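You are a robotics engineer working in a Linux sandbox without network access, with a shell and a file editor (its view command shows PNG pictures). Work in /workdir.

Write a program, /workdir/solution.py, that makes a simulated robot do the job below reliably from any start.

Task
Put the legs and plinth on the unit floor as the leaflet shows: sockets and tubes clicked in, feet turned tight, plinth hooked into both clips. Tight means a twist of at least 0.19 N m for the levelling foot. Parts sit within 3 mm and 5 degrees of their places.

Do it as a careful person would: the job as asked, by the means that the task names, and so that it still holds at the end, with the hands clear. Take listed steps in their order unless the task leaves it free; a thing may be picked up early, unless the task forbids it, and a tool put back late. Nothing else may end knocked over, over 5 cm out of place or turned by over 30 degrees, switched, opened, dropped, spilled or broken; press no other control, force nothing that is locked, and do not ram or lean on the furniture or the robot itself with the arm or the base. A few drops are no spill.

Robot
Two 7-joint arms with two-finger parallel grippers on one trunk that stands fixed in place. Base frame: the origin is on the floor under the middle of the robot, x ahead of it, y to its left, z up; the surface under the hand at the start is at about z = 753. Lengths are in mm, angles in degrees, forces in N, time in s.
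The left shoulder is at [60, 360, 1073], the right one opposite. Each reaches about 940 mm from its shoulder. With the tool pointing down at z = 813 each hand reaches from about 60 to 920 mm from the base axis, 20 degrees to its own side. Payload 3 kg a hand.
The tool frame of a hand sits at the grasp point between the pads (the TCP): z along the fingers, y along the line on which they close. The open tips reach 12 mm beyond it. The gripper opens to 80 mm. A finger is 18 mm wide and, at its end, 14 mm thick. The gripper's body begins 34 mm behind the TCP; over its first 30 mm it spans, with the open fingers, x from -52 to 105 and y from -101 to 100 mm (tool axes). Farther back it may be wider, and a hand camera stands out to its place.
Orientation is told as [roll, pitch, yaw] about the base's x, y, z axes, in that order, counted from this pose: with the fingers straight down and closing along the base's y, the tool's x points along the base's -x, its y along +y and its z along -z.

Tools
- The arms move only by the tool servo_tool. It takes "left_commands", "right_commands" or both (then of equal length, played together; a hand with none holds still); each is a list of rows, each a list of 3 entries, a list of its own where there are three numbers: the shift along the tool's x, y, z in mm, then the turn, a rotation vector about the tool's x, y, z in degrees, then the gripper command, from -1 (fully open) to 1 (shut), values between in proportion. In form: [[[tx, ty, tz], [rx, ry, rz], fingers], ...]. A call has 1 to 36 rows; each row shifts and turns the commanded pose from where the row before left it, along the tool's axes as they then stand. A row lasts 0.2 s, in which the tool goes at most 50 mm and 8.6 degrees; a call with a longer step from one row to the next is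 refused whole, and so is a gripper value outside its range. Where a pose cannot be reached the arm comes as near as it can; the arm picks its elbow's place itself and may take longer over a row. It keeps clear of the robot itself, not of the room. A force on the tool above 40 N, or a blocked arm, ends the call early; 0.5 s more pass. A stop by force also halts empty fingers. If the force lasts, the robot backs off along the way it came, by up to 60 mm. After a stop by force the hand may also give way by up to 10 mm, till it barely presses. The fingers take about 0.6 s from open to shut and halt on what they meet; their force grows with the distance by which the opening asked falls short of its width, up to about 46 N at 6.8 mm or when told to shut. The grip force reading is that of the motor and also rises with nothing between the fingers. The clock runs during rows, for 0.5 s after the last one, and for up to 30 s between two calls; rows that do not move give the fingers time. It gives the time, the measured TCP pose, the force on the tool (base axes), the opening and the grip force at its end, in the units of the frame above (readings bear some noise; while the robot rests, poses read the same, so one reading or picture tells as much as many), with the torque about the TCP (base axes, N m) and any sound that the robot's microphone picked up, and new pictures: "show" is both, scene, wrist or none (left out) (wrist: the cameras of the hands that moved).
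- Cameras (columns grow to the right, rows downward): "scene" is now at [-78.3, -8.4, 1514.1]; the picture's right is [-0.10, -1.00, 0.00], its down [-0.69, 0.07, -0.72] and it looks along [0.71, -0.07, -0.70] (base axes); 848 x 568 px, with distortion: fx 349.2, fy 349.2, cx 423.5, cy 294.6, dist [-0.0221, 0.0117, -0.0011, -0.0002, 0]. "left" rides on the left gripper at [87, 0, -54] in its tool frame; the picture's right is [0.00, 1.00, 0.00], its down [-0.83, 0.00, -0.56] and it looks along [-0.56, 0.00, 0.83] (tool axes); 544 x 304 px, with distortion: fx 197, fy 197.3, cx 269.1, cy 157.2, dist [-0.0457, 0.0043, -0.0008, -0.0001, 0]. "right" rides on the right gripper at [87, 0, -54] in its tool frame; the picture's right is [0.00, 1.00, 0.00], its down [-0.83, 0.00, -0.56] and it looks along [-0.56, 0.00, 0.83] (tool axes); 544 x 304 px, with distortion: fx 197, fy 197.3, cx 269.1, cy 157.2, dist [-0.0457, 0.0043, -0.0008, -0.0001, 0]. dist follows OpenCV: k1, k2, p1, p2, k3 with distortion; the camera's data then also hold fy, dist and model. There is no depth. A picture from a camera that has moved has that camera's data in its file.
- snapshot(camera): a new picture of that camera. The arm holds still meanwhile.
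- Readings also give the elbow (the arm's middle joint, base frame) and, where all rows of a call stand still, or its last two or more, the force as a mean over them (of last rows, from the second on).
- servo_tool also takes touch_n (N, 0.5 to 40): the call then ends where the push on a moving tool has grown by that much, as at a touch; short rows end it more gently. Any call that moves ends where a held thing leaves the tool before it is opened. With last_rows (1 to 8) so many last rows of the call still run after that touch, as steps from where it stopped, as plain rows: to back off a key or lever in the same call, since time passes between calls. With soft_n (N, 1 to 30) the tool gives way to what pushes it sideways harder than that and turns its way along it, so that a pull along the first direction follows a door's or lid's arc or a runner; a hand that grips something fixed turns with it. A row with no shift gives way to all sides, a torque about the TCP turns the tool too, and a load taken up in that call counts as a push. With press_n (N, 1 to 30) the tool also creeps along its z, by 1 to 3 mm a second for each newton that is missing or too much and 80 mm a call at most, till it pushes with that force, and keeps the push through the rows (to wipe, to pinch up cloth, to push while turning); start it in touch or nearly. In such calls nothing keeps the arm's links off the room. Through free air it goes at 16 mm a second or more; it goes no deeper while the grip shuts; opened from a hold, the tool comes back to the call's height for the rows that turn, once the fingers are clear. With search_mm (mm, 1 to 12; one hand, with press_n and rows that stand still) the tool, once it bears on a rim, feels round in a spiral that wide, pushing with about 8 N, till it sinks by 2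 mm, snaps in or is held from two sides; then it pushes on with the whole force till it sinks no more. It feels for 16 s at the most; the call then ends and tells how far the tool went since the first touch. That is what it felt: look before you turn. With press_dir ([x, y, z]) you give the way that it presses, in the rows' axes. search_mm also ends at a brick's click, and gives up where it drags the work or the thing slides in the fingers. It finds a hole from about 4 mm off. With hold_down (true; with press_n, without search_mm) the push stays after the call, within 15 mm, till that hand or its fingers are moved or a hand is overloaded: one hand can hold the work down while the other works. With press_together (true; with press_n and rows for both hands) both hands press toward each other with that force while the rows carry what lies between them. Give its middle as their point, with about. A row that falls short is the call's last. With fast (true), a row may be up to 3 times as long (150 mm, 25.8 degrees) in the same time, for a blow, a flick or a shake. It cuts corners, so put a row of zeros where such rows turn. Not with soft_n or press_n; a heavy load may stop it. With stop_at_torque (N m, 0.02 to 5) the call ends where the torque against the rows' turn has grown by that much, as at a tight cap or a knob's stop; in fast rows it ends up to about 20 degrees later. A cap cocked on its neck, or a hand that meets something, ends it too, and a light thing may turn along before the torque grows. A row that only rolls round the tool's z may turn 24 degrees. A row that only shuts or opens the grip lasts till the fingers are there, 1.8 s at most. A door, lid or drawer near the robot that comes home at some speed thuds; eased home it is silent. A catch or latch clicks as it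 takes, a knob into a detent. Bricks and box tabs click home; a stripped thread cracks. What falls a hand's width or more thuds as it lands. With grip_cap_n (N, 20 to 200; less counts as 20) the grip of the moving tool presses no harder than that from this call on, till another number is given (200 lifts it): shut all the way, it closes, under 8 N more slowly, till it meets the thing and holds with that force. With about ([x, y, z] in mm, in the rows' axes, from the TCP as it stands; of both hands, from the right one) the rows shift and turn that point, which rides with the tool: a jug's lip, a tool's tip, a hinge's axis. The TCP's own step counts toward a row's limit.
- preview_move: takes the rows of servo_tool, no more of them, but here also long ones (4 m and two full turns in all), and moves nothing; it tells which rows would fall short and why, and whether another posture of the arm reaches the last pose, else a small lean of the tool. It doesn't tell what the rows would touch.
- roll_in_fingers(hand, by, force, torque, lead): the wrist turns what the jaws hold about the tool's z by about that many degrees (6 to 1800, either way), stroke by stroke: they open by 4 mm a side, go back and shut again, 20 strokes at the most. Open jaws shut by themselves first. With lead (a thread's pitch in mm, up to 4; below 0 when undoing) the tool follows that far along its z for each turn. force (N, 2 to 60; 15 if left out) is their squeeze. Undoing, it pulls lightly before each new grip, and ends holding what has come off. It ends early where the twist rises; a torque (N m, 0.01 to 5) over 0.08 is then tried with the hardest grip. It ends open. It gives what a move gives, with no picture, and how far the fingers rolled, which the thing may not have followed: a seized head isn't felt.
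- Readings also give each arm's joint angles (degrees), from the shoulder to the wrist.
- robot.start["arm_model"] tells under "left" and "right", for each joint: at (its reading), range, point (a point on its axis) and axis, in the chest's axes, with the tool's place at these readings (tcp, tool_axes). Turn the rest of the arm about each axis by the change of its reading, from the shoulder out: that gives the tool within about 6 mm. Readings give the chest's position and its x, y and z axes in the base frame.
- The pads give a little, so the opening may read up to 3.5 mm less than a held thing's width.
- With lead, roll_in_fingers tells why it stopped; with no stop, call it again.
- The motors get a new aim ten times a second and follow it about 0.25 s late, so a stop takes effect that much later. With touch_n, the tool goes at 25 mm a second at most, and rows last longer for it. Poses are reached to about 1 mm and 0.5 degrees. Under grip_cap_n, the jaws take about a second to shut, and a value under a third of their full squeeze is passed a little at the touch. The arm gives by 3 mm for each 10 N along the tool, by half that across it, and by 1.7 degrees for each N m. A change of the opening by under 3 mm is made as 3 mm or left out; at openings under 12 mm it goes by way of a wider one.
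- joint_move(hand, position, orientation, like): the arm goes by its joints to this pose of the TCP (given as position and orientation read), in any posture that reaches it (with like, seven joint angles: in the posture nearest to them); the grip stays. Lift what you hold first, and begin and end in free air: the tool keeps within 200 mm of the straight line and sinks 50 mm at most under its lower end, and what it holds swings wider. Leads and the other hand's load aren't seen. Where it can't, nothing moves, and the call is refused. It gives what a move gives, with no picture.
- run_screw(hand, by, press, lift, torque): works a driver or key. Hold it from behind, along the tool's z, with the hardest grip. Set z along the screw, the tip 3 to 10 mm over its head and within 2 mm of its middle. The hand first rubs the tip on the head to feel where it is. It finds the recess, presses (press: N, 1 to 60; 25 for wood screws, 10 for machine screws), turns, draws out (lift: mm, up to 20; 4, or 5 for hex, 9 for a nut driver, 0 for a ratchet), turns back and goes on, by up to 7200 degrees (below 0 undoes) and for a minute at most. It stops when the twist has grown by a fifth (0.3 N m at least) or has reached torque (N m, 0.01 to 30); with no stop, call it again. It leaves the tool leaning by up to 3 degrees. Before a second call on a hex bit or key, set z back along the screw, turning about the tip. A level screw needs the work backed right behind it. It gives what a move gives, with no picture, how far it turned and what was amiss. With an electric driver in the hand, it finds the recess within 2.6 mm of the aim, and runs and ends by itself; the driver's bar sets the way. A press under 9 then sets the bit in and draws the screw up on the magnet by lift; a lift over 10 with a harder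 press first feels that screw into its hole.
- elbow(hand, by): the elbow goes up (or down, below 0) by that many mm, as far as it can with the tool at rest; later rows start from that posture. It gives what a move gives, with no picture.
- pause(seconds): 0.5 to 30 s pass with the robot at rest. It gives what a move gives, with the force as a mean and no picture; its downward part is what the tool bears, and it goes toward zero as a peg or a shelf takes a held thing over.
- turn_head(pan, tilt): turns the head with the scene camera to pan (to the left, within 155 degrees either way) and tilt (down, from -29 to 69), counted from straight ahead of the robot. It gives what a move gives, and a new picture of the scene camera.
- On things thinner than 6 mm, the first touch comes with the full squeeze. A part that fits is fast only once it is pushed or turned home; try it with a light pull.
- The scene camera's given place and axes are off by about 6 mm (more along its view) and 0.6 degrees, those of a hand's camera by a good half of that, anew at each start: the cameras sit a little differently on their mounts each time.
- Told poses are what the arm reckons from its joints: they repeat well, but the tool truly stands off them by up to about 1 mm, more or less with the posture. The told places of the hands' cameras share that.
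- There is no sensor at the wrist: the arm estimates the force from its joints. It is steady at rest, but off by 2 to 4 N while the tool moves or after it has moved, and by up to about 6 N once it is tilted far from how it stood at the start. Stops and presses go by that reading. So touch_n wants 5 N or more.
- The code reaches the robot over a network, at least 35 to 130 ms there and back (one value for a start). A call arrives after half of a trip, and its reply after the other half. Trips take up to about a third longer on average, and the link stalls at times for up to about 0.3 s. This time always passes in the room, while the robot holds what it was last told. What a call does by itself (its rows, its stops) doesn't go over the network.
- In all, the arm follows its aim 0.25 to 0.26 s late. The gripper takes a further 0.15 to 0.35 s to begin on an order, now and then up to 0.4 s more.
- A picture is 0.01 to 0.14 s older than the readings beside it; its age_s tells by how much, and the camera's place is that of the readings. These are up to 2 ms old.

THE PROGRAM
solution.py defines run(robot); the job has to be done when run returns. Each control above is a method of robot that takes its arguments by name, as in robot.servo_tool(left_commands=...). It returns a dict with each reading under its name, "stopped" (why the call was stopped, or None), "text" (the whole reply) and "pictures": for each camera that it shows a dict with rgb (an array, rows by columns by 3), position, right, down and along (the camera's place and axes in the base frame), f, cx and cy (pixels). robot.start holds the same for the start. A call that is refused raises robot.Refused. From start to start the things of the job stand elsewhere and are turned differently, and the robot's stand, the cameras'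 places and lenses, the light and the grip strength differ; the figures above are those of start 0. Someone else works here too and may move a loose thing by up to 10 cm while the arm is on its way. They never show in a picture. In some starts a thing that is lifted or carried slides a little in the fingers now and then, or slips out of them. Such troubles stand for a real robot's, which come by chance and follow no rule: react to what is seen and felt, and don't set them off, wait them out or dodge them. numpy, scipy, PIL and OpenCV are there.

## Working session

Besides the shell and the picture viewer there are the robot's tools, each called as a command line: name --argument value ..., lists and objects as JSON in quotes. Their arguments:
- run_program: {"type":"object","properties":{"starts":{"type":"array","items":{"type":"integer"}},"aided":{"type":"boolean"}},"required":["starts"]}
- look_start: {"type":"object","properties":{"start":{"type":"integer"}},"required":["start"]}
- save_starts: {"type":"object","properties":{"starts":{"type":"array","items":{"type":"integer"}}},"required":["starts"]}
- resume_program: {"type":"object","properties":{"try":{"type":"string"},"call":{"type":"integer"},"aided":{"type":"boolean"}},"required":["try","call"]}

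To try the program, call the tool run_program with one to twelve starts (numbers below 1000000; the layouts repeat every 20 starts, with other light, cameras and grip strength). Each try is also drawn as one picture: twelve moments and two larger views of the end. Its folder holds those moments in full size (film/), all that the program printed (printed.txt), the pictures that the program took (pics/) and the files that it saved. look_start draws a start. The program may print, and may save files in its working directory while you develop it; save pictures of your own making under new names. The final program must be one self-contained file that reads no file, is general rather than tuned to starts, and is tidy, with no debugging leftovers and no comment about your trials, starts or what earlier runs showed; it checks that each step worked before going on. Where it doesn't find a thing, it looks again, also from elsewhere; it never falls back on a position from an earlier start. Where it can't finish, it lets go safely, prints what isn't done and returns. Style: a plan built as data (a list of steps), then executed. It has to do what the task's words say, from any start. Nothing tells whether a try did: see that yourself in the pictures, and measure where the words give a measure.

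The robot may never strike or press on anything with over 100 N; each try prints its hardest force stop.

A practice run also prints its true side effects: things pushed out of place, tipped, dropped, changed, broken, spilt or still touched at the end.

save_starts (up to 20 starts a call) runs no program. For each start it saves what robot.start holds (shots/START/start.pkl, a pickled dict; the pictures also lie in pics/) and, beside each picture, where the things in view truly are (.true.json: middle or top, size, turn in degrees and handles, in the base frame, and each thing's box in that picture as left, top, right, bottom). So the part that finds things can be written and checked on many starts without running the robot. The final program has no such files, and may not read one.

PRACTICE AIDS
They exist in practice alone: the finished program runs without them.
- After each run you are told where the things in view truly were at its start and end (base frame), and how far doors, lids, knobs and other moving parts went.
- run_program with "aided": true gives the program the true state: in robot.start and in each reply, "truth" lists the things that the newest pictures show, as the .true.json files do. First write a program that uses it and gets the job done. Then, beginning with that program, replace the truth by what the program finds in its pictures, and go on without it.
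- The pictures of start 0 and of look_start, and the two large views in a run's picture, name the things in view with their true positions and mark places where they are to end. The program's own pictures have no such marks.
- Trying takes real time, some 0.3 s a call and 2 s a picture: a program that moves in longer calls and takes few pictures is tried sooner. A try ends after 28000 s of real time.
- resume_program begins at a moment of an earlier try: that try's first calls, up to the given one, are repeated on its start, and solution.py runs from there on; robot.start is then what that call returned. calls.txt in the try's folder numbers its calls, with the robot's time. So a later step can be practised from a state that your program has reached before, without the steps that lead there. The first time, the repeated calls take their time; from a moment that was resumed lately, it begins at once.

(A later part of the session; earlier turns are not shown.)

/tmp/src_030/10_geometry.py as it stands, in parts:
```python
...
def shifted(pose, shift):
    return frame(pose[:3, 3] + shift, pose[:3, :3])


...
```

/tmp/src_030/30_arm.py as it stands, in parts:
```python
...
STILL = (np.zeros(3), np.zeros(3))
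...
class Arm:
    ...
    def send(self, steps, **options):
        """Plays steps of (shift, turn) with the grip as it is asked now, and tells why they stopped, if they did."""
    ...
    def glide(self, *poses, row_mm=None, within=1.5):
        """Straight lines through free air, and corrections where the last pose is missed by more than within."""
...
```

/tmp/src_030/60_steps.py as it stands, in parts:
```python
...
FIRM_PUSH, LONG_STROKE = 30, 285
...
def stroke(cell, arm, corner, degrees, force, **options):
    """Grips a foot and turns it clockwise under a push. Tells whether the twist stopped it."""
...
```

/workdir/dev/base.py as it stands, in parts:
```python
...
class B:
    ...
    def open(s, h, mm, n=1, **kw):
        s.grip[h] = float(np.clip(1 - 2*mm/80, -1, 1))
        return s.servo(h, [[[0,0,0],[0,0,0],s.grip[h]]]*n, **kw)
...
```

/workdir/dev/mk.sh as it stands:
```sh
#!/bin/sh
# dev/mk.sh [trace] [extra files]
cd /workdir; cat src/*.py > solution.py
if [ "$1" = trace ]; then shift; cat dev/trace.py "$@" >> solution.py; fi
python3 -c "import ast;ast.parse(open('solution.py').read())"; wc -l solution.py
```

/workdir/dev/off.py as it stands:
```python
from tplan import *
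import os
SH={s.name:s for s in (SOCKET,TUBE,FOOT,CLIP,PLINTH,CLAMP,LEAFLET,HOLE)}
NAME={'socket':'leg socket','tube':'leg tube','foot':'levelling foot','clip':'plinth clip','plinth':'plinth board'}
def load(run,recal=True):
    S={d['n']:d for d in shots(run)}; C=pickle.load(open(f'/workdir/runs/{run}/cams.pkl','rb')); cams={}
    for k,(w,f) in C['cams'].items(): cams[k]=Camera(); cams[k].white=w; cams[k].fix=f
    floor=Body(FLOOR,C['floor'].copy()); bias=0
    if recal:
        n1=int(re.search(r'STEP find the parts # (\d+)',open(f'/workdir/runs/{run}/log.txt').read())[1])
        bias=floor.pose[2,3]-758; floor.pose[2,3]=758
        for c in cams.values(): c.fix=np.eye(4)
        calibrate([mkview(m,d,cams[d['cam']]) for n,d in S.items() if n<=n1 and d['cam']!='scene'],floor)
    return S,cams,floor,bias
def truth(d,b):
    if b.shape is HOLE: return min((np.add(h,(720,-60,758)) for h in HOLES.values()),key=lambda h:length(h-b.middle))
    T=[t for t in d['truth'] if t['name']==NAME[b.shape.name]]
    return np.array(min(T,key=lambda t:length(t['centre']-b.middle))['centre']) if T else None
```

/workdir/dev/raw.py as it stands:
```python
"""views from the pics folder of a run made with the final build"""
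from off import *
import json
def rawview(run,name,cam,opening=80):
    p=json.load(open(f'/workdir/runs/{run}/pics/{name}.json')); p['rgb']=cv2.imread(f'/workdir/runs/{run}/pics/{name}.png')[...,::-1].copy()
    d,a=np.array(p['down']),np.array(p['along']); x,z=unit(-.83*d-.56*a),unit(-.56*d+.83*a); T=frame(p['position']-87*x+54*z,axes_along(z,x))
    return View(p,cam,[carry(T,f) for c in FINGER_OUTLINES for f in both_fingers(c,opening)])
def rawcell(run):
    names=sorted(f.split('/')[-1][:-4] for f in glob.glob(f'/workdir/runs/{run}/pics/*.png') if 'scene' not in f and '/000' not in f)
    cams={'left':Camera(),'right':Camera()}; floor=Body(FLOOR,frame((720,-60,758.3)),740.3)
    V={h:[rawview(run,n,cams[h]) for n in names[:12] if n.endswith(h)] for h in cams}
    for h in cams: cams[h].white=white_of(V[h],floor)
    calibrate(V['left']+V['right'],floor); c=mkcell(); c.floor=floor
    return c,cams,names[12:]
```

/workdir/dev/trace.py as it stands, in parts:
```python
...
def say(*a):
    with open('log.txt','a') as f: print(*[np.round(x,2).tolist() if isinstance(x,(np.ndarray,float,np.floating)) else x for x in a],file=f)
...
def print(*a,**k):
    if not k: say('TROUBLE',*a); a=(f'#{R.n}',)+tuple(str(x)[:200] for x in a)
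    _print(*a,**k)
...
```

```bash
cd /workdir; sed -n 649,725p runs/030_start32/log.txt | cut -c1-210 | tail -45; echo; awk '/STEP turn the back left/{f=1} /STEP set the front left/{f=0} f' runs/030_start33/log.txt | cut -c1-210 | tail -28
```

```text
  #524 915.5 l1  p=[618.9,36.1,863.7] o=[0.2,0.2,59.8] F=[-0.3,0.7,-1.5] Mz=-0.02 op=53.6 q467=[105.3,43.0,87.2] 
  #525 916.7 l3 {'press_n': 12} p=[619.6,35.9,863.5] o=[0.4,0.3,59.8] F=[-3.6,1.2,14.0] Mz=0.02 op=53.6 q467=[104.8,43.4,87.1] 
  #526 921.0 l14 {'press_n': 12} p=[620.3,36.3,861.1] o=[-0.4,-0.1,135.1] F=[2.4,0.7,11.0] Mz=0.09 op=53.6 q467=[102.9,50.8,-171.1] 
  #527 922.6 l5 {'press_n': 4,'soft_n': 4} p=[620.4,36.5,861.1] o=[-0.3,-0.1,135.1] F=[2.7,1.0,3.6] Mz=0.09 op=53.6 q467=[102.9,50.8,-171.1] 
  #528 923.6 l1  p=[618.7,36.5,858.6] o=[-0.3,-0.1,135.1] F=[0.8,0.4,-0.1] Mz=0.05 op=71.6 q467=[103.3,50.4,-170.9] 
    STROKE back left 285 12 stop False turned 1139.05
  #529 926.8 l13  p=[618.8,36.3,858.3] o=[0.1,0.3,45.9] F=[2.3,0.5,-0.5] Mz=-0.07 op=71.6 q467=[105.3,42.4,74.1] 
  #530 927.8 l2  p=[616.6,36.5,858.5] o=[0.1,0.3,45.7] F=[2.4,0.3,-0.4] Mz=-0.05 op=71.6 q467=[105.8,42.2,74.0] 
  #531 928.8 l2  p=[618.6,36.2,860.1] o=[-0.3,0.0,45.7] F=[1.5,0.0,-0.2] Mz=-0.03 op=71.6 q467=[105.7,41.8,74.2] 
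  #532 930.6 l1  p=[618.7,36.2,860.0] o=[-0.3,0.0,45.7] F=[1.5,0.1,0.0] Mz=-0.02 op=53.4 q467=[105.8,41.8,74.1] 
  #533 931.8 l3 {'press_n': 12} p=[619.4,36.2,859.8] o=[0.0,0.0,45.7] F=[-2.0,2.1,13.3] Mz=0.0 op=53.4 q467=[105.3,42.3,74.2] 
  #534 935.8 l13 {'press_n': 12} p=[620.4,37.0,857.5] o=[-0.6,-0.1,134.9] F=[2.0,3.0,11.7] Mz=0.03 op=53.5 q467=[103.0,50.4,-171.0] 
  #535 937.4 l5 {'press_n': 4,'soft_n': 4} p=[620.0,36.9,857.5] o=[-0.8,0.1,134.9] F=[0.4,1.2,5.1] Mz=0.04 op=53.5 q467=[103.2,50.1,-170.8] 
  #536 939.1 l1  p=[620.1,36.9,857.5] o=[-0.8,0.0,134.9] F=[0.3,0.2,-0.2] Mz=0.05 op=71.5 q467=[103.2,50.1,-170.8] 
    STROKE back left 270.95 12 stop False turned 1409.95
  #537 940.5 l4  p=[618.8,36.5,855.4] o=[-0.3,0.3,-165.0] F=[1.0,0.0,0.0] Mz=-0.04 op=71.5 q467=[104.0,46.5,-116.2] 
  #538 941.5 l2  p=[617.0,36.3,855.5] o=[0.0,-0.3,-165.1] F=[2.0,-0.7,-0.7] Mz=-0.07 op=71.5 q467=[104.3,46.5,-116.7] 
  #539 942.5 l2  p=[618.1,35.9,858.3] o=[0.0,-0.3,-165.1] F=[1.0,-0.6,-1.7] Mz=-0.13 op=71.5 q467=[104.1,46.9,-116.9] 
  #540 944.2 l1  p=[618.5,36.2,858.2] o=[0.1,-0.3,-165.1] F=[0.5,0.2,-0.3] Mz=-0.06 op=53.0 q467=[104.1,46.7,-116.9] 
  #541 945.4 l3 {'press_n': 30} p=[619.3,36.4,858.0] o=[0.0,-0.1,-165.1] F=[-5.5,6.7,27.2] Mz=-0.09 op=53.0 q467=[103.8,46.8,-116.9] 
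  #542 947.8 l12 {'press_n': 30,'stop_at_torque': 0.31} p=[619.8,36.9,857.9] o=[0.0,0.1,171.2] F=[-2.6,2.4,2.0] Mz=-0.18 op=53.0 q467=[103.7,47.9,-138.3] ['stopped in row 5 (left hand): the torque grew by the a
  #543 948.8 l1  p=[620.8,36.8,856.9] o=[0.0,0.1,171.2] F=[1.0,0.8,1.1] Mz=-0.04 op=72.0 q467=[103.5,47.8,-138.3] 
    STROKE back left 60 30 stop True turned 1433.75
  #544 949.8 l2  p=[620.8,36.9,857.1] o=[0.0,0.1,171.2] F=[1.0,0.8,0.8] Mz=-0.04 op=72.0 q467=[103.5,47.8,-138.3] 
  #545 950.8 l2  p=[618.7,36.0,858.1] o=[0.0,0.1,171.2] F=[0.8,1.0,-0.2] Mz=-0.09 op=72.0 q467=[103.8,47.8,-138.1] 
  #546 952.5 l1  p=[618.7,36.3,858.1] o=[0.1,0.1,171.3] F=[0.2,0.6,-1.0] Mz=-0.08 op=53.0 q467=[103.9,47.7,-138.1] 
  #547 953.7 l3 {'press_n': 30} p=[620.1,36.2,858.0] o=[0.1,0.5,171.2] F=[-7.3,7.8,30.5] Mz=-0.11 op=53.0 q467=[103.8,47.4,-138.1] 
  #548 954.8 l2 {'press_n': 30} p=[620.3,35.9,858.1] o=[0.1,0.6,152.0] F=[-6.5,7.1,29.4] Mz=0.4 op=52.9 q467=[103.5,48.3,-155.6] 
  #549 956.4 l5 {'press_n': 4,'soft_n': 4} p=[619.1,36.6,857.9] o=[0.1,1.0,151.4] F=[3.6,-1.9,2.6] Mz=0.05 op=52.9 q467=[104.3,47.6,-156.0] 
  #550 958.0 l1  p=[619.1,36.7,857.9] o=[0.1,1.0,151.4] F=[1.2,-0.3,-0.7] Mz=0.04 op=71.9 q467=[104.3,47.6,-155.9] 
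    STROKE back left 20 30 stop False turned 1459.18
  #551 959.0 l2  p=[619.1,36.7,857.9] o=[0.1,1.0,151.4] F=[1.0,-0.3,-0.6] Mz=0.04 op=71.9 q467=[104.3,47.6,-155.9] 
  #552 960.0 l2  p=[617.0,37.8,856.4] o=[0.0,-0.5,151.4] F=[2.1,-1.1,-0.9] Mz=0.03 op=71.9 q467=[103.6,49.5,-156.4] 
  #553 961.0 l2  p=[618.5,36.4,857.7] o=[-0.2,-0.1,151.5] F=[0.3,1.2,-1.3] Mz=0.02 op=71.9 q467=[103.5,49.2,-156.1] 
  #554 962.7 l1  p=[618.5,36.3,857.7] o=[-0.1,-0.1,151.5] F=[0.2,1.4,-1.5] Mz=0.03 op=52.9 q467=[103.5,49.2,-156.1] 
  #555 963.9 l1  p=[618.5,36.4,857.7] o=[-0.1,-0.1,151.5] F=[0.4,1.2,-1.3] Mz=0.02 op=71.9 q467=[103.5,49.2,-156.1] 
  #556 965.5 l5  p=[618.7,36.2,858.0] o=[0.0,0.1,-118.5] F=[2.4,-0.2,-0.1] Mz=-0.01 op=71.9 q467=[104.7,44.5,-74.5] 
  #557 966.5 l2  p=[618.6,36.2,857.9] o=[0.0,0.1,-118.7] F=[2.2,-0.2,-0.2] Mz=0.0 op=71.9 q467=[104.7,44.5,-74.6] 
  #558 968.3 l1  p=[618.7,36.2,858.0] o=[0.0,0.1,-118.7] F=[2.5,0.0,-0.5] Mz=0.0 op=53.0 q467=[104.7,44.6,-74.6] 
  #559 969.5 l1  p=[618.7,36.1,858.0] o=[0.0,0.1,-118.7] F=[2.5,-0.2,-0.5] Mz=-0.01 op=72.0 q467=[104.7,44.6,-74.6] 
  #560 970.5 l2  p=[618.2,35.5,893.9] o=[0.0,0.1,-118.7] F=[1.3,0.0,-0.5] Mz=0.04 op=72.0 q467=[104.7,47.9,-75.9] 
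  #561 picture left
    PRIOR leave_plumb foot [618.4, 36.5, 834.7] tilt 0 yaw -30.2 ERR [-0.6, 0.5, -1.3] ttilt 1
    MATCH measure foot [619.5, 36.8, 834.3] tilt 0 yaw -30.2 ERR [0.5, 0.8, -1.7] ttilt 1 q 0.77
STEP set the front left foot into its tube # 561

  #544 913.4 l2  p=[620.1,38.0,857.4] o=[-0.1,0.0,-164.9] F=[-0.9,1.1,-1.2] Mz=0.04 op=72.0 q467=[104.0,46.7,-116.6] 
  #545 914.4 l2  p=[620.0,37.9,858.8] o=[-0.1,0.0,-164.9] F=[-0.7,0.8,-2.4] Mz=0.0 op=72.0 q467=[104.0,46.8,-116.7] 
  #546 916.0 l1  p=[620.1,38.0,858.8] o=[0.0,-0.1,-164.9] F=[-0.6,0.8,-2.3] Mz=0.03 op=53.6 q467=[104.0,46.8,-116.7] 
  #547 917.2 l3 {'press_n': 30} p=[620.5,37.9,858.7] o=[-0.1,0.3,-164.9] F=[-8.6,7.8,28.0] Mz=0.04 op=53.6 q467=[103.9,46.6,-116.5] 
  #548 918.8 l12 {'press_n': 30,'stop_at_torque': 0.31} p=[620.7,38.3,858.7] o=[0.0,0.1,174.3] F=[-5.5,0.1,1.1] Mz=-0.09 op=53.6 q467=[103.8,47.7,-135.5] ['stopped in row 5 (left hand): the torque grew by the a
  #549 920.0 l1  p=[620.6,38.2,857.7] o=[0.0,0.1,174.8] F=[-2.9,-0.8,-1.2] Mz=0.15 op=72.4 q467=[103.8,47.6,-135.0] 
    STROKE back left 60 30 stop True turned 1430.72
  #550 921.0 l2  p=[620.6,38.3,857.9] o=[0.0,0.1,174.8] F=[-2.9,-0.7,-1.2] Mz=0.14 op=72.4 q467=[103.8,47.6,-135.0] 
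  #551 921.9 l2  p=[620.7,37.8,858.4] o=[0.0,0.1,174.8] F=[-3.6,-0.2,-1.4] Mz=0.09 op=72.4 q467=[103.7,47.7,-135.0] 
  #552 923.7 l1  p=[620.7,38.1,858.2] o=[0.1,0.1,174.9] F=[-3.8,0.2,-1.4] Mz=0.11 op=53.6 q467=[103.8,47.5,-135.0] 
  #553 924.8 l3 {'press_n': 30} p=[621.2,38.0,858.2] o=[0.0,0.5,174.9] F=[-14.7,7.9,29.8] Mz=0.13 op=53.6 q467=[103.7,47.3,-134.8] 
  #554 925.9 l2 {'press_n': 30} p=[621.7,37.5,858.1] o=[0.0,0.3,155.4] F=[-9.9,5.7,30.2] Mz=0.32 op=53.6 q467=[103.2,48.7,-152.7] 
  #555 927.4 l5 {'press_n': 4,'soft_n': 4} p=[619.9,38.6,858.0] o=[0.2,0.4,154.8] F=[0.1,-3.5,2.7] Mz=0.05 op=53.6 q467=[104.0,48.2,-153.2] 
  #556 928.6 l1  p=[618.9,39.2,855.6] o=[0.1,0.1,154.8] F=[-2.3,-0.8,1.5] Mz=0.16 op=72.4 q467=[104.0,48.4,-153.2] 
    STROKE back left 20 30 stop False turned 1458.89
  #557 929.5 l2  p=[619.0,39.2,855.8] o=[0.1,0.1,154.8] F=[-2.3,-0.8,1.5] Mz=0.16 op=72.4 q467=[103.9,48.4,-153.2] 
  #558 930.5 l2  p=[619.2,38.9,856.9] o=[-0.2,-0.6,154.8] F=[-2.5,-0.1,0.8] Mz=0.07 op=72.4 q467=[103.3,49.6,-153.4] 
  #559 931.5 l2  p=[619.9,37.6,858.2] o=[0.1,0.1,154.8] F=[-2.3,0.3,1.5] Mz=0.22 op=72.4 q467=[103.6,48.8,-153.3] 
  #560 933.2 l1  p=[619.9,37.5,858.2] o=[0.2,0.1,154.8] F=[-2.5,-0.2,1.4] Mz=0.18 op=53.2 q467=[103.6,48.8,-153.4] 
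  #561 934.3 l1  p=[619.9,37.5,858.2] o=[0.2,0.1,154.8] F=[-2.6,-0.1,1.3] Mz=0.2 op=72.4 q467=[103.6,48.8,-153.4] 
  #562 935.9 l5  p=[620.3,37.6,858.7] o=[0.1,-0.2,-115.3] F=[-1.1,-0.1,-2.2] Mz=0.15 op=72.4 q467=[104.7,44.3,-71.9] 
  #563 936.9 l2  p=[620.2,37.8,858.4] o=[0.1,-0.2,-115.4] F=[-1.3,-0.1,-2.1] Mz=0.13 op=72.4 q467=[104.7,44.3,-72.1] 
  #564 938.6 l1  p=[620.4,37.8,858.4] o=[0.2,-0.2,-115.4] F=[-1.3,-0.1,-2.1] Mz=0.13 op=53.6 q467=[104.7,44.2,-72.1] 
  #565 939.7 l1  p=[620.3,37.8,858.4] o=[0.2,-0.2,-115.4] F=[-1.3,0.0,-2.1] Mz=0.13 op=72.4 q467=[104.7,44.2,-72.1] 
  #566 940.7 l2  p=[620.3,37.9,894.2] o=[0.2,-0.2,-115.4] F=[-1.5,0.0,-1.7] Mz=0.19 op=72.4 q467=[104.7,47.6,-73.3] 
  #567 picture left
    PRIOR leave_plumb foot [620.2, 38.0, 835.3] tilt 0 yaw -14.8 ERR [0.2, 1.0, 0.3] ttilt 1
    MATCH measure foot [620.0, 37.5, 833.9] tilt 0 yaw -14.8 ERR [-0.0, 0.5, -1.1] ttilt 1 q 0.78
```

```bash
cd /workdir; grep -n -E "picture|FIND|^        " runs/029_start13/log.txt | sed -n 75,110p | cut -c1-150; cat dev/t702b.py | head -60
```

```text
216:        socket [923.9, 100.8, 759.5] tilt 0 yaw 179.6 ERR [-0.1, 0.8, 0.5] ttilt 5 q 0.78 g 740
230:  #187 picture left
233:  #191 picture left
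235:  #194 picture left
236:    FIND ['socket'] 0 2.5s
239:  #198 picture right
241:  #201 picture right
243:  #204 picture right
244:    FIND ['socket'] 1 4.9s
245:        socket [832.6, 125.2, 759.5] tilt 0 yaw 180.0 ERR [-0.4, -0.8, 0.5] ttilt 2 q 0.61 g 740
249:  #209 picture left
251:  #212 picture left
252:    FIND ['socket'] 0 2.3s
254:  #215 picture left
256:  #218 picture left
258:  #221 picture left
259:    FIND ['socket'] 1 5.4s
260:        socket [823.6, 130.5, 766.5] tilt 111 yaw -170.4 ERR [-9.4, 4.5, 7.5] ttilt 2 q 0.47 g 740
262:  #224 picture left
264:  #227 picture left
265:    FIND ['socket'] 0 2.5s
268:  #231 picture right
270:  #234 picture right
272:  #237 picture right
273:    FIND ['socket'] 0 7.6s
275:  #240 picture right
277:  #243 picture right
279:  #246 picture right
280:    FIND ['socket'] 1 2.5s
281:        socket [832.3, 125.3, 759.5] tilt 0 yaw -178.9 ERR [-0.7, -0.7, 0.5] ttilt 2 q 0.63 g 740
284:  #250 picture left
286:  #253 picture left
287:    FIND ['socket'] 0 2.3s
289:  #256 picture left
292:  #260 picture left
294:  #263 picture left
from raw import *
run='024_start702'; c,cams,names=rawcell(run); c.loose=[b for b in c.loose if not(b.shape is SOCKET and b.middle[0]<620)]
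V={n:rawview(run,n,cams[n[4:]],80 if 'left' in n else 76) for n in names[7:]}; N=list(V); spot=np.array([624,114,767.])
def d(b): return f'{b.middle.round(1)} tilt {b.tilt:.0f} head {heading(b.pose[:3,2]):.0f}'
for k in range(0,len(N),6):
    sv,cl,tk=[V[n] for n in N[k:k+3]],[V[n] for n in N[k+3:k+5]],V[N[k+5]]
    t=time.time(); f=find([SOCKET],sv,c.things,around(spot,220),c.levels,(),True); t1=time.time(); g=find([SOCKET],cl,c.things,around(spot,30),c.levels,[f[0][1].at(f[0][1].pose)],True)
    print(N[k],'survey',[(d(b),round(q,2)) for q,b in f],'| close',d(g[0][1]),round(g[0][0],2),f'{t1-t:.1f} {time.time()-t1:.1f}')
    b=g[0][1]; s,q2=match_expected([b.at(b.pose)],[Sight(tk,'black',c.things)],6,SLIDING); print('    take',d(s),round(q2,2))
    c.loose.append(b); seat=c.seat(SOCKET,'front right'); t=time.time(); r=choose_move(c,[b],[spun(seat,a) for a in ALL_ROUND]); print('    ',show(r,time.time()-t)); c.loose.remove(b)
```

```bash
cd /workdir; cat dev/raw.py; python3 - <<'E'
import pickle,numpy as np,cv2
ims=[]
for n in ['0187_left','0191_left','0194_left','0204_right','0209_left','0212_left']:
    d=pickle.load(open(f'runs/029_start13/v{n}.pkl','rb')); im=d['pic']['rgb'].copy(); cv2.putText(im,n,(5,20),0,0.6,(255,0,0),2); ims.append(im)
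cv2.imwrite('/tmp/a.png',np.vstack([np.hstack(ims[:3]),np.hstack(ims[3:])])[...,::-1])
E
```

```text
"""views from the pics folder of a run made with the final build"""
from off import *
import json
def rawview(run,name,cam,opening=80):
    p=json.load(open(f'/workdir/runs/{run}/pics/{name}.json')); p['rgb']=cv2.imread(f'/workdir/runs/{run}/pics/{name}.png')[...,::-1].copy()
    d,a=np.array(p['down']),np.array(p['along']); x,z=unit(-.83*d-.56*a),unit(-.56*d+.83*a); T=frame(p['position']-87*x+54*z,axes_along(z,x))
    return View(p,cam,[carry(T,f) for c in FINGER_OUTLINES for f in both_fingers(c,opening)])
def rawcell(run):
    names=sorted(f.split('/')[-1][:-4] for f in glob.glob(f'/workdir/runs/{run}/pics/*.png') if 'scene' not in f and '/000' not in f)
    cams={'left':Camera(),'right':Camera()}; floor=Body(FLOOR,frame((720,-60,758.3)),740.3)
    V={h:[rawview(run,n,cams[h]) for n in names[:12] if n.endswith(h)] for h in cams}
    for h in cams: cams[h].white=white_of(V[h],floor)
    calibrate(V['left']+V['right'],floor); c=mkcell(); c.floor=floor
    return c,cams,names[12:]
```

View /tmp/a.png

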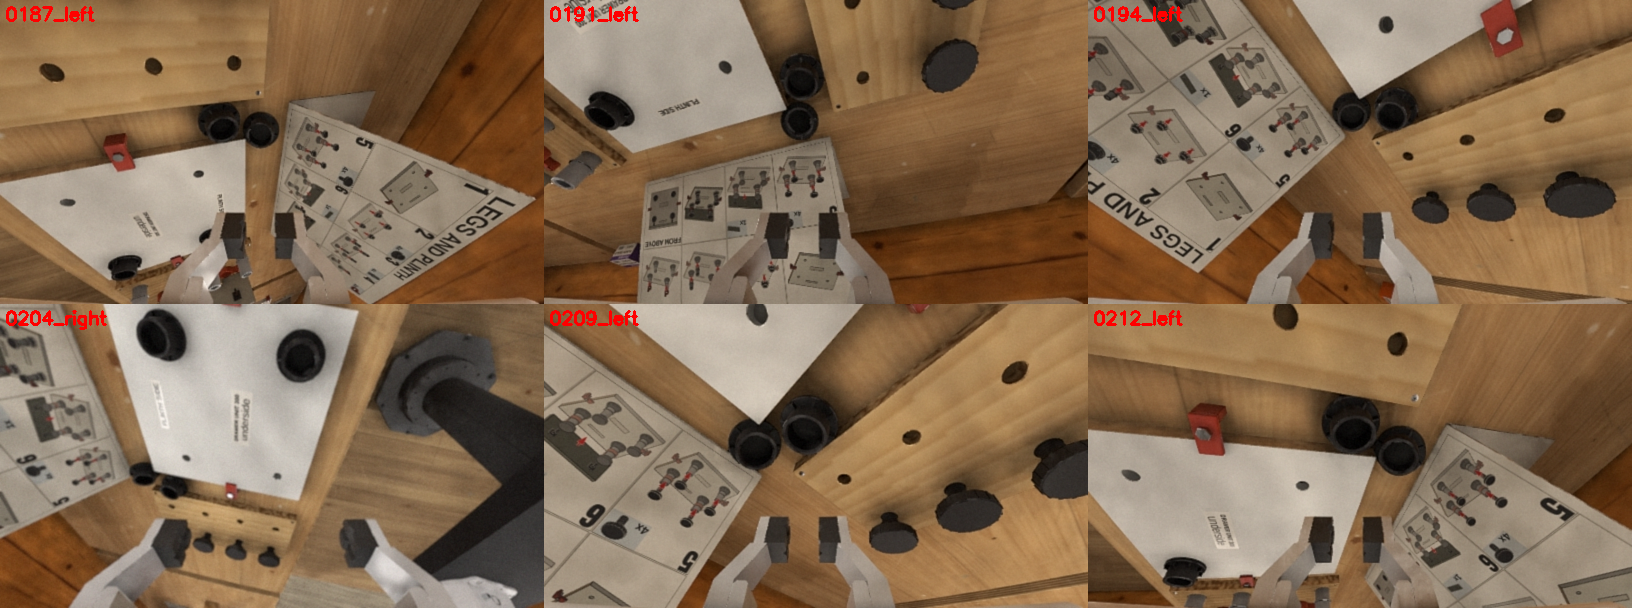

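```bash
cd /workdir; cat dev/drop.py | head -50; python3 - <<'E'
import pickle,glob
for s in (22,25,28,29,32,33):
    d=pickle.load(open(f'runs/030_start{s}/start.pkl','rb')); print(s,d['left_position'],int(round(d['left_position'][0]*10))%3)
E
```

```text
# ---- dev only: open the fingers in the middle of a carry, to practise the recovery
DROP={'armed':False,'rng':None}
DROP_P={'socket':0.6,'tube':0.9,'foot':0.7,'clip':0.3,'plinth':0.0}
_send=Arm.send
def send(self,steps,**o):
    part=self.held
    if part and DROP['armed'] and not o and len(steps)>5:
        DROP['armed']=False; rng=DROP['rng']
        if rng.random()<DROP_P[part.shape.name]:
            k=int(rng.integers(0,max(1,len(steps)-4))); rows=self.rows(steps[:k+4]); key=list(rows)[0]
            for r in rows[key][k:]: r[2]=float(np.clip(1-(self.grip.width+14)/40,-1,1))
            self.cell.reading=self.robot.servo_tool(**rows); self.aim=self.pose
            say('DROPPED',part.shape.name,'row',k,'of',len(steps),'at',self.pose[:3,3])
            return _send(self,[STILL]*3)
    return _send(self,steps,**o)
Arm.send=send
_attempt2=attempt
def attempt(cell,step):
    if DROP['rng'] is None: DROP['rng']=np.random.default_rng(int(abs(sum(cell.robot.start['left_position']))*10)+SEED)
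    sh={slip_on_clip:CLIP,start_foot:FOOT}.get(step.action) or (step.arguments[0] if step.action is click_in else None)
    if sh in TAKES and (TAKES[sh],step.arguments[-1]) not in cell.fitted: say('SKIPPED',step.text); return True
    DROP['armed']=sh is not None
    try: ok=_attempt2(cell,step)
    except (KeyError,StopIteration) as e: say('SKIPPED',step.text); return True
    if not ok:
        print('FAILED',step.text); DROP['armed']=False
        for s in GIVING_UP: _attempt2(cell,s)
        for part in cell.lost+([cell.in_work] if cell.in_work in cell.loose else []):
            if part in cell.loose: cell.loose.remove(part); cell.fixtures.append(part)
            else: NEEDED[part.shape]-=1
        cell.lost.clear()
    return True
PLAN[:]=[s for s in PLAN if s.action not in (tighten,aim_eye,hook_plinth)]
SEED=2
22 [569.3, 293.8, 1085.0] 2
25 [500.7, 208.0, 1019.1] 0
28 [595.7, 329.3, 993.3] 2
29 [562.1, 237.7, 1008.0] 2
32 [489.0, 238.0, 1054.7] 0
33 [517.8, 264.9, 1039.9] 0
```

```bash
cd /workdir; cat > dev/sab.py <<'E'

# ---- dev only: spoil the first hooking, to practise the recovery
SAB={'done':False}
def mode(): return {569:'x',501:'clip',596:'y',562:'clipL',489:'xin',518:'drop'}[round(R.start['left_position'][0])]
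_error_of=error_of
def error_of(cell,views,corners):
    e=_error_of(cell,views,corners)
    if not SAB['done'] and len(corners)==1 and mode() in('x','y','xin'):
        SAB['done']=True; say('SABOTAGE',mode()); return e+{'x':(11,0,0),'y':(0,11,0),'xin':(-7,5,0)}[mode()]
    return e
_look_for_eye=look_for_eye
def look_for_eye(cell,arm,corner):
    t=_look_for_eye(cell,arm,corner)
    if not SAB['done'] and corner=={'clip':'front right','clipL':'front left'}.get(mode()):
        SAB['done']=True; say('SABOTAGE',mode(),t); stroke(cell,arm,corner,max(3,t%360+22),FIRM_PUSH); return 0
    return t
_lower=lower
def lower(cell,arm,corner,rise=0.0):
    if corner=='front' and mode()=='drop' and not SAB['done']:
        SAB['done']=True; say('SABOTAGE drop'); arm.glide(shifted(arm.aim,(14,10,-6)))
        rows=arm.rows([STILL]*3); key=list(rows)[0]
        for r in rows[key]: r[2]=0.3
        cell.reading=arm.robot.servo_tool(**rows); arm.send([STILL]*5)
    return _lower(cell,arm,corner,rise)
E
dev/mk.sh trace dev/sab.py
```

```text
1748 solution.py
```

run_program --starts '[22,25,28,29,32,33]' --aided true

```text
start 22: the program ran to its end; ended at 1695 s after 1003 calls; force stops 1, the hardest at 40 N; side effects: none; picture: runs/031_start22/film.png
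truly, at the start (base frame, mm): plinth clip middle [649.0, -372.0, 766.0], turned -87.0 degrees; plinth clip middle [784.0, -380.0, 766.0], turned -89.0 degrees; plinth board middle [725.0, -451.0, 807.0], turned -180.0 degrees; leg socket middle [600.0, 202.0, 765.0], turned -90.0 degrees; leg tube middle [600.0, -300.0, 785.0], turned -90.0 degrees; levelling foot middle [600.0, 292.0, 769.0], turned -90.0 degrees; leg socket middle [685.0, 202.0, 765.0], turned -90.0 degrees; leg tube middle [685.0, -300.0, 785.0], turned -90.0 degrees; levelling foot middle [685.0, 292.0, 769.0], turned -90.0 degrees; leg socket middle [770.0, 202.0, 765.0], turned -90.0 degrees; leg tube middle [770.0, -300.0, 785.0], turned -90.0 degrees; levelling foot middle [770.0, 292.0, 769.0], turned -90.0 degrees; leg socket middle [855.0, 202.0, 765.0], turned -90.0 degrees; leg tube middle [855.0, -300.0, 785.0], turned -90.0 degrees; levelling foot middle [855.0, 292.0, 769.0], turned -90.0 degrees
truly, at the end (base frame, mm): plinth clip middle [805.0, 38.0, 809.0], turned -91.0 degrees; plinth clip middle [805.0, -158.0, 809.0], turned -92.0 degrees; plinth board middle [842.0, -61.0, 807.0], turned -90.0 degrees; leg socket middle [792.0, -158.0, 765.0], turned -139.0 degrees; leg tube middle [791.0, -158.0, 802.0], turned -92.0 degrees; levelling foot middle [791.0, -158.0, 835.0], turned -137.0 degrees; leg socket middle [620.0, -158.0, 765.0], turned -140.0 degrees; leg tube middle [619.0, 38.0, 802.0], turned -36.0 degrees; levelling foot middle [619.0, -158.0, 835.0], turned -155.0 degrees; leg socket middle [620.0, 38.0, 766.0], turned -124.0 degrees; leg tube middle [620.0, -158.0, 801.0], turned -91.0 degrees; levelling foot middle [619.0, 38.0, 836.0], turned -125.0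 degrees; leg socket middle [792.0, 38.0, 765.0], turned -133.0 degrees; leg tube middle [792.0, 38.0, 802.0], turned -88.0 degrees; levelling foot middle [791.0, 38.0, 835.0], turned -132.0 degrees
#188 Trying to click in the back right tube: the tube slipped out of the right hand.
#217 Trying to click in the back right tube: the tube slipped out of the right hand.
#363 Trying to slip a clip onto the front left tube: the clip is no longer where it was.
#671 Trying to turn the back left foot tight: the turn of the foot was stopped (stopped in row 2 (left hand): the force on the tool passed its limit at 40 N (the readings are from after the stop); the comm
#717 Trying to set the front left foot into its tube: the foot does not go into the tube.
#902 Trying to hook the plinth into both clips: the right arm does not reach its aim.
#1003 Done: sockets and tubes clicked in, feet tight, plinth hooked into both clips.

start 25: the program ran to its end; ended at 1532 s after 931 calls; force stops 0; side effects: none; picture: runs/031_start25/film.png
truly, at the start (base frame, mm): plinth clip middle [643.0, -395.0, 766.0], turned -90.0 degrees; plinth clip middle [765.0, -395.0, 766.0], turned -83.0 degrees; plinth board middle [725.0, -451.0, 807.0], turned -180.0 degrees; leg socket middle [600.0, 202.0, 765.0], turned -90.0 degrees; leg tube middle [600.0, -300.0, 785.0], turned -90.0 degrees; levelling foot middle [600.0, 292.0, 769.0], turned -90.0 degrees; leg socket middle [685.0, 202.0, 765.0], turned -90.0 degrees; leg tube middle [685.0, -300.0, 785.0], turned -90.0 degrees; levelling foot middle [685.0, 292.0, 769.0], turned -90.0 degrees; leg socket middle [770.0, 202.0, 765.0], turned -90.0 degrees; leg tube middle [770.0, -300.0, 785.0], turned -90.0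 degrees; levelling foot middle [770.0, 292.0, 769.0], turned -90.0 degrees; leg socket middle [855.0, 202.0, 765.0], turned -90.0 degrees; leg tube middle [855.0, -300.0, 785.0], turned -90.0 degrees; levelling foot middle [855.0, 292.0, 769.0], turned -90.0 degrees
truly, at the end (base frame, mm): plinth clip middle [806.0, -159.0, 808.0], turned -92.0 degrees; plinth clip middle [805.0, 38.0, 808.0], turned -94.0 degrees; plinth board middle [843.0, -62.0, 807.0], turned -90.0 degrees; leg socket middle [792.0, -158.0, 765.0], turned -161.0 degrees; leg tube middle [792.0, -158.0, 801.0], turned -129.0 degrees; levelling foot middle [793.0, -158.0, 835.0], turned -159.0 degrees; leg socket middle [620.0, -158.0, 765.0], turned -127.0 degrees; leg tube middle [620.0, -158.0, 801.0], turned -86.0 degrees; levelling foot middle [620.0, -158.0, 835.0], turned -130.0 degrees; leg socket middle [620.0, 38.0, 765.0], turned -127.0 degrees; leg tube middle [620.0, 39.0, 802.0], turned -84.0 degrees; levelling foot middle [619.0, 39.0, 835.0], turned -144.0 degrees; leg socket middle [792.0, 38.0, 765.0], turned -137.0 degrees; leg tube middle [792.0, 38.0, 801.0], turned 84.0 degrees; levelling foot middle [792.0, 38.0, 835.0], turned -140.0 degrees
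#231 Trying to click in the front left tube: the tube slipped out of the right hand.
#931 Done: sockets and tubes clicked in, feet tight, plinth hooked into both clips.

start 28: the program ran to its end; ended at 3172 s after 1854 calls; force stops 0; side effects: none; picture: runs/031_start28/film.png
truly, at the start (base frame, mm): plinth clip middle [617.0, -390.0, 766.0], turned -95.0 degrees; plinth clip middle [726.0, -379.0, 766.0], turned -89.0 degrees; plinth board middle [725.0, -451.0, 807.0], turned -180.0 degrees; leg socket middle [600.0, 202.0, 765.0], turned -90.0 degrees; leg tube middle [600.0, -300.0, 785.0], turned -90.0 degrees; levelling foot middle [600.0, 292.0, 769.0], turned -90.0 degrees; leg socket middle [685.0, 202.0, 765.0], turned -90.0 degrees; leg tube middle [685.0, -300.0, 785.0], turned -90.0 degrees; levelling foot middle [685.0, 292.0, 769.0], turned -90.0 degrees; leg socket middle [770.0, 202.0, 765.0], turned -90.0 degrees; leg tube middle [770.0, -300.0, 785.0], turned -90.0 degrees; levelling foot middle [770.0, 292.0, 769.0], turned -90.0 degrees; leg socket middle [855.0, 202.0, 765.0], turned -90.0 degrees; leg tube middle [855.0, -300.0, 785.0], turned -90.0 degrees; levelling foot middle [855.0, 292.0, 769.0], turned -90.0 degrees
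truly, at the end (base frame, mm): plinth clip middle [804.0, -158.0, 808.0], turned -90.0 degrees; plinth clip middle [804.0, 38.0, 808.0], turned -90.0 degrees; plinth board middle [683.0, -56.0, 798.0], turned -100.0 degrees; leg socket middle [792.0, -158.0, 765.0], turned -141.0 degrees; leg tube middle [792.0, -158.0, 801.0], turned -108.0 degrees; levelling foot middle [791.0, -158.0, 835.0], turned -140.0 degrees; leg socket middle [620.0, -158.0, 765.0], turned -133.0 degrees; leg tube middle [619.0, -158.0, 801.0], turned -90.0 degrees; levelling foot middle [619.0, -158.0, 835.0], turned -137.0 degrees; leg socket middle [620.0, 38.0, 765.0], turned -130.0 degrees; leg tube middle [620.0, 38.0, 801.0], turned -85.0 degrees; levelling foot middle [620.0, 38.0, 835.0], turned -135.0 degrees; leg socket middle [792.0, 38.0, 765.0], turned -125.0 degrees; leg tube middle [792.0, 38.0, 801.0], turned -78.0 degrees; levelling foot middle [792.0, 38.0, 835.0], turned -134.0 degrees
#791 Trying to hook the plinth into both clips: the plinth is no longer where it was.
#943 Trying to hook the plinth into both clips: cannot find a plinth.
#1098 Trying to hook the plinth into both clips: cannot find a plinth.
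#1250 Trying to hook the plinth into both clips: cannot find a plinth.
#1401 Trying to hook the plinth into both clips: cannot find a plinth.
#1552 Trying to hook the plinth into both clips: cannot find a plinth.
#1698 Trying to hook the plinth into both clips: cannot find a plinth.
#1851 Trying to hook the plinth into both clips: cannot find a plinth.
#1854 Not done: hook the plinth into both clips.

start 29: the program ran to its end; ended at 1600 s after 945 calls; force stops 0; side effects: none; picture: runs/031_start29/film.png
truly, at the start (base frame, mm): plinth clip middle [688.0, -394.0, 766.0], turned -98.0 degrees; plinth clip middle [832.0, -372.0, 766.0], turned -80.0 degrees; plinth board middle [725.0, -451.0, 807.0], turned -180.0 degrees; leg socket middle [600.0, 202.0, 765.0], turned -90.0 degrees; leg tube middle [600.0, -300.0, 785.0], turned -90.0 degrees; levelling foot middle [600.0, 292.0, 769.0], turned -90.0 degrees; leg socket middle [685.0, 202.0, 765.0], turned -90.0 degrees; leg tube middle [685.0, -300.0, 785.0], turned -90.0 degrees; levelling foot middle [685.0, 292.0, 769.0], turned -90.0 degrees; leg socket middle [770.0, 202.0, 765.0], turned -90.0 degrees; leg tube middle [770.0, -300.0, 785.0], turned -90.0 degrees; levelling foot middle [770.0, 292.0, 769.0], turned -90.0 degrees; leg socket middle [855.0, 202.0, 765.0], turned -90.0 degrees; leg tube middle [855.0, -300.0, 785.0], turned -90.0 degrees; levelling foot middle [855.0, 292.0, 769.0], turned -90.0 degrees
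truly, at the end (base frame, mm): plinth clip middle [805.0, -159.0, 809.0], turned -90.0 degrees; plinth clip middle [805.0, 37.0, 808.0], turned -90.0 degrees; plinth board middle [842.0, -61.0, 807.0], turned -90.0 degrees; leg socket middle [792.0, -158.0, 765.0], turned -144.0 degrees; leg tube middle [792.0, -159.0, 802.0], turned -106.0 degrees; levelling foot middle [791.0, -159.0, 835.0], turned -154.0 degrees; leg socket middle [620.0, -158.0, 765.0], turned -135.0 degrees; leg tube middle [620.0, -158.0, 801.0], turned -101.0 degrees; levelling foot middle [620.0, -158.0, 835.0], turned -136.0 degrees; leg socket middle [620.0, 38.0, 765.0], turned -118.0 degrees; leg tube middle [620.0, 38.0, 802.0], turned -64.0 degrees; levelling foot middle [620.0, 38.0, 835.0], turned -125.0 degrees; leg socket middle [792.0, 38.0, 765.0], turned -8.0 degrees; leg tube middle [792.0, 38.0, 801.0], turned 32.0 degrees; levelling foot middle [792.0, 37.0, 835.0], turned -19.0 degrees
#108 Trying to click in the back right socket: the socket slipped out of the left hand.
#945 Done: sockets and tubes clicked in, feet tight, plinth hooked into both clips.

start 32: the program ran to its end; ended at 3022 s after 1758 calls; force stops 0; side effects: none; picture: runs/031_start32/film.png
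truly, at the start (base frame, mm): plinth clip middle [688.0, -375.0, 766.0], turned -88.0 degrees; plinth clip middle [836.0, -392.0, 766.0], turned -96.0 degrees; plinth board middle [725.0, -451.0, 807.0], turned -180.0 degrees; leg socket middle [600.0, 202.0, 765.0], turned -90.0 degrees; leg tube middle [600.0, -300.0, 785.0], turned -90.0 degrees; levelling foot middle [600.0, 292.0, 769.0], turned -90.0 degrees; leg socket middle [685.0, 202.0, 765.0], turned -90.0 degrees; leg tube middle [685.0, -300.0, 785.0], turned -90.0 degrees; levelling foot middle [685.0, 292.0, 769.0], turned -90.0 degrees; leg socket middle [770.0, 202.0, 765.0], turned -90.0 degrees; leg tube middle [770.0, -300.0, 785.0], turned -90.0 degrees; levelling foot middle [770.0, 292.0, 769.0], turned -90.0 degrees; leg socket middle [855.0, 202.0, 765.0], turned -90.0 degrees; leg tube middle [855.0, -300.0, 785.0], turned -90.0 degrees; levelling foot middle [855.0, 292.0, 769.0], turned -90.0 degrees
truly, at the end (base frame, mm): plinth clip middle [803.0, 37.0, 809.0], turned -88.0 degrees; plinth clip middle [804.0, -159.0, 809.0], turned -90.0 degrees; plinth board middle [699.0, -72.0, 780.0], turned 88.0 degrees; leg socket middle [792.0, -158.0, 765.0], turned -143.0 degrees; leg tube middle [792.0, -158.0, 802.0], turned -99.0 degrees; levelling foot middle [791.0, -159.0, 835.0], turned -145.0 degrees; leg socket middle [620.0, -158.0, 765.0], turned -142.0 degrees; leg tube middle [620.0, -159.0, 802.0], turned -99.0 degrees; levelling foot middle [619.0, -159.0, 835.0], turned -158.0 degrees; leg socket middle [620.0, 38.0, 766.0], turned -118.0 degrees; leg tube middle [620.0, 38.0, 802.0], turned -73.0 degrees; levelling foot middle [620.0, 38.0, 836.0], turned -130.0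 degrees; leg socket middle [792.0, 38.0, 766.0], turned -122.0 degrees; leg tube middle [791.0, 38.0, 802.0], turned -88.0 degrees; levelling foot middle [791.0, 38.0, 835.0], turned -135.0 degrees
#755 Trying to hook the plinth into both clips: the plinth's pins did not go into the eyes.
#896 Trying to hook the plinth into both clips: the plinth is no longer where it was.
#1041 Trying to hook the plinth into both clips: cannot find a plinth.
#1182 Trying to hook the plinth into both clips: cannot find a plinth.
#1326 Trying to hook the plinth into both clips: cannot find a plinth.
#1466 Trying to hook the plinth into both clips: cannot find a plinth.
#1611 Trying to hook the plinth into both clips: cannot find a plinth.
#1754 Trying to hook the plinth into both clips: cannot find a plinth.
#1758 Not done: hook the plinth into both clips.

start 33: the program ran to its end; ended at 1514 s after 925 calls; force stops 0; side effects: none; picture: runs/031_start33/film.png
truly, at the start (base frame, mm): plinth clip middle [648.0, -383.0, 766.0], turned -69.0 degrees; plinth clip middle [818.0, -384.0, 766.0], turned -105.0 degrees; plinth board middle [725.0, -451.0, 807.0], turned -180.0 degrees; leg socket middle [600.0, 202.0, 765.0], turned -90.0 degrees; leg tube middle [600.0, -300.0, 785.0], turned -90.0 degrees; levelling foot middle [600.0, 292.0, 769.0], turned -90.0 degrees; leg socket middle [685.0, 202.0, 765.0], turned -90.0 degrees; leg tube middle [685.0, -300.0, 785.0], turned -90.0 degrees; levelling foot middle [685.0, 292.0, 769.0], turned -90.0 degrees; leg socket middle [770.0, 202.0, 765.0], turned -90.0 degrees; leg tube middle [770.0, -300.0, 785.0], turned -90.0 degrees; levelling foot middle [770.0, 292.0, 769.0], turned -90.0 degrees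; leg socket middle [855.0, 202.0, 765.0], turned -90.0 degrees; leg tube middle [855.0, -300.0, 785.0], turned -90.0 degrees; levelling foot middle [855.0, 292.0, 769.0], turned -90.0 degrees
truly, at the end (base frame, mm): plinth clip middle [803.0, 38.0, 809.0], turned -89.0 degrees; plinth clip middle [805.0, -159.0, 808.0], turned -90.0 degrees; plinth board middle [690.0, -55.0, 804.0], turned -104.0 degrees; leg socket middle [792.0, -158.0, 765.0], turned -152.0 degrees; leg tube middle [792.0, -158.0, 801.0], turned -95.0 degrees; levelling foot middle [792.0, -158.0, 835.0], turned -151.0 degrees; leg socket middle [620.0, -158.0, 765.0], turned -127.0 degrees; leg tube middle [620.0, -158.0, 801.0], turned -81.0 degrees; levelling foot middle [620.0, -158.0, 835.0], turned -132.0 degrees; leg socket middle [620.0, 38.0, 766.0], turned -114.0 degrees; leg tube middle [620.0, 38.0, 802.0], turned -162.0 degrees; levelling foot middle [620.0, 38.0, 836.0], turned -119.0 degrees; leg socket middle [792.0, 38.0, 765.0], turned -127.0 degrees; leg tube middle [791.0, 38.0, 802.0], turned -89.0 degrees; levelling foot middle [791.0, 38.0, 835.0], turned -142.0 degrees
#81 Trying to click in the front right socket: the socket slipped out of the right hand.
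#233 Trying to click in the back left tube: the tube slipped out of the right hand.
#321 Trying to slip a clip onto the front left tube: the clip slipped out of the right hand.
#855 Trying to hook the plinth into both clips: the right arm does not reach its aim.
#899 Trying to hook the plinth into both clips: the plinth is no longer where it was.
#917 Trying to hook the plinth into both clips: there is no way to take a plinth to its place.
#920 Trying to hook the plinth into both clips: there is no way to take a plinth to its place.
#921 Trying to hook the plinth into both clips: there is no way to take a plinth to its place.
#922 Trying to hook the plinth into both clips: there is no way to take a plinth to its place.
#923 Trying to hook the plinth into both clips: there is no way to take a plinth to its place.
#923 Trying to hook the plinth into both clips: there is no way to take a plinth to its place.
#925 Not done: hook the plinth into both clips.
```

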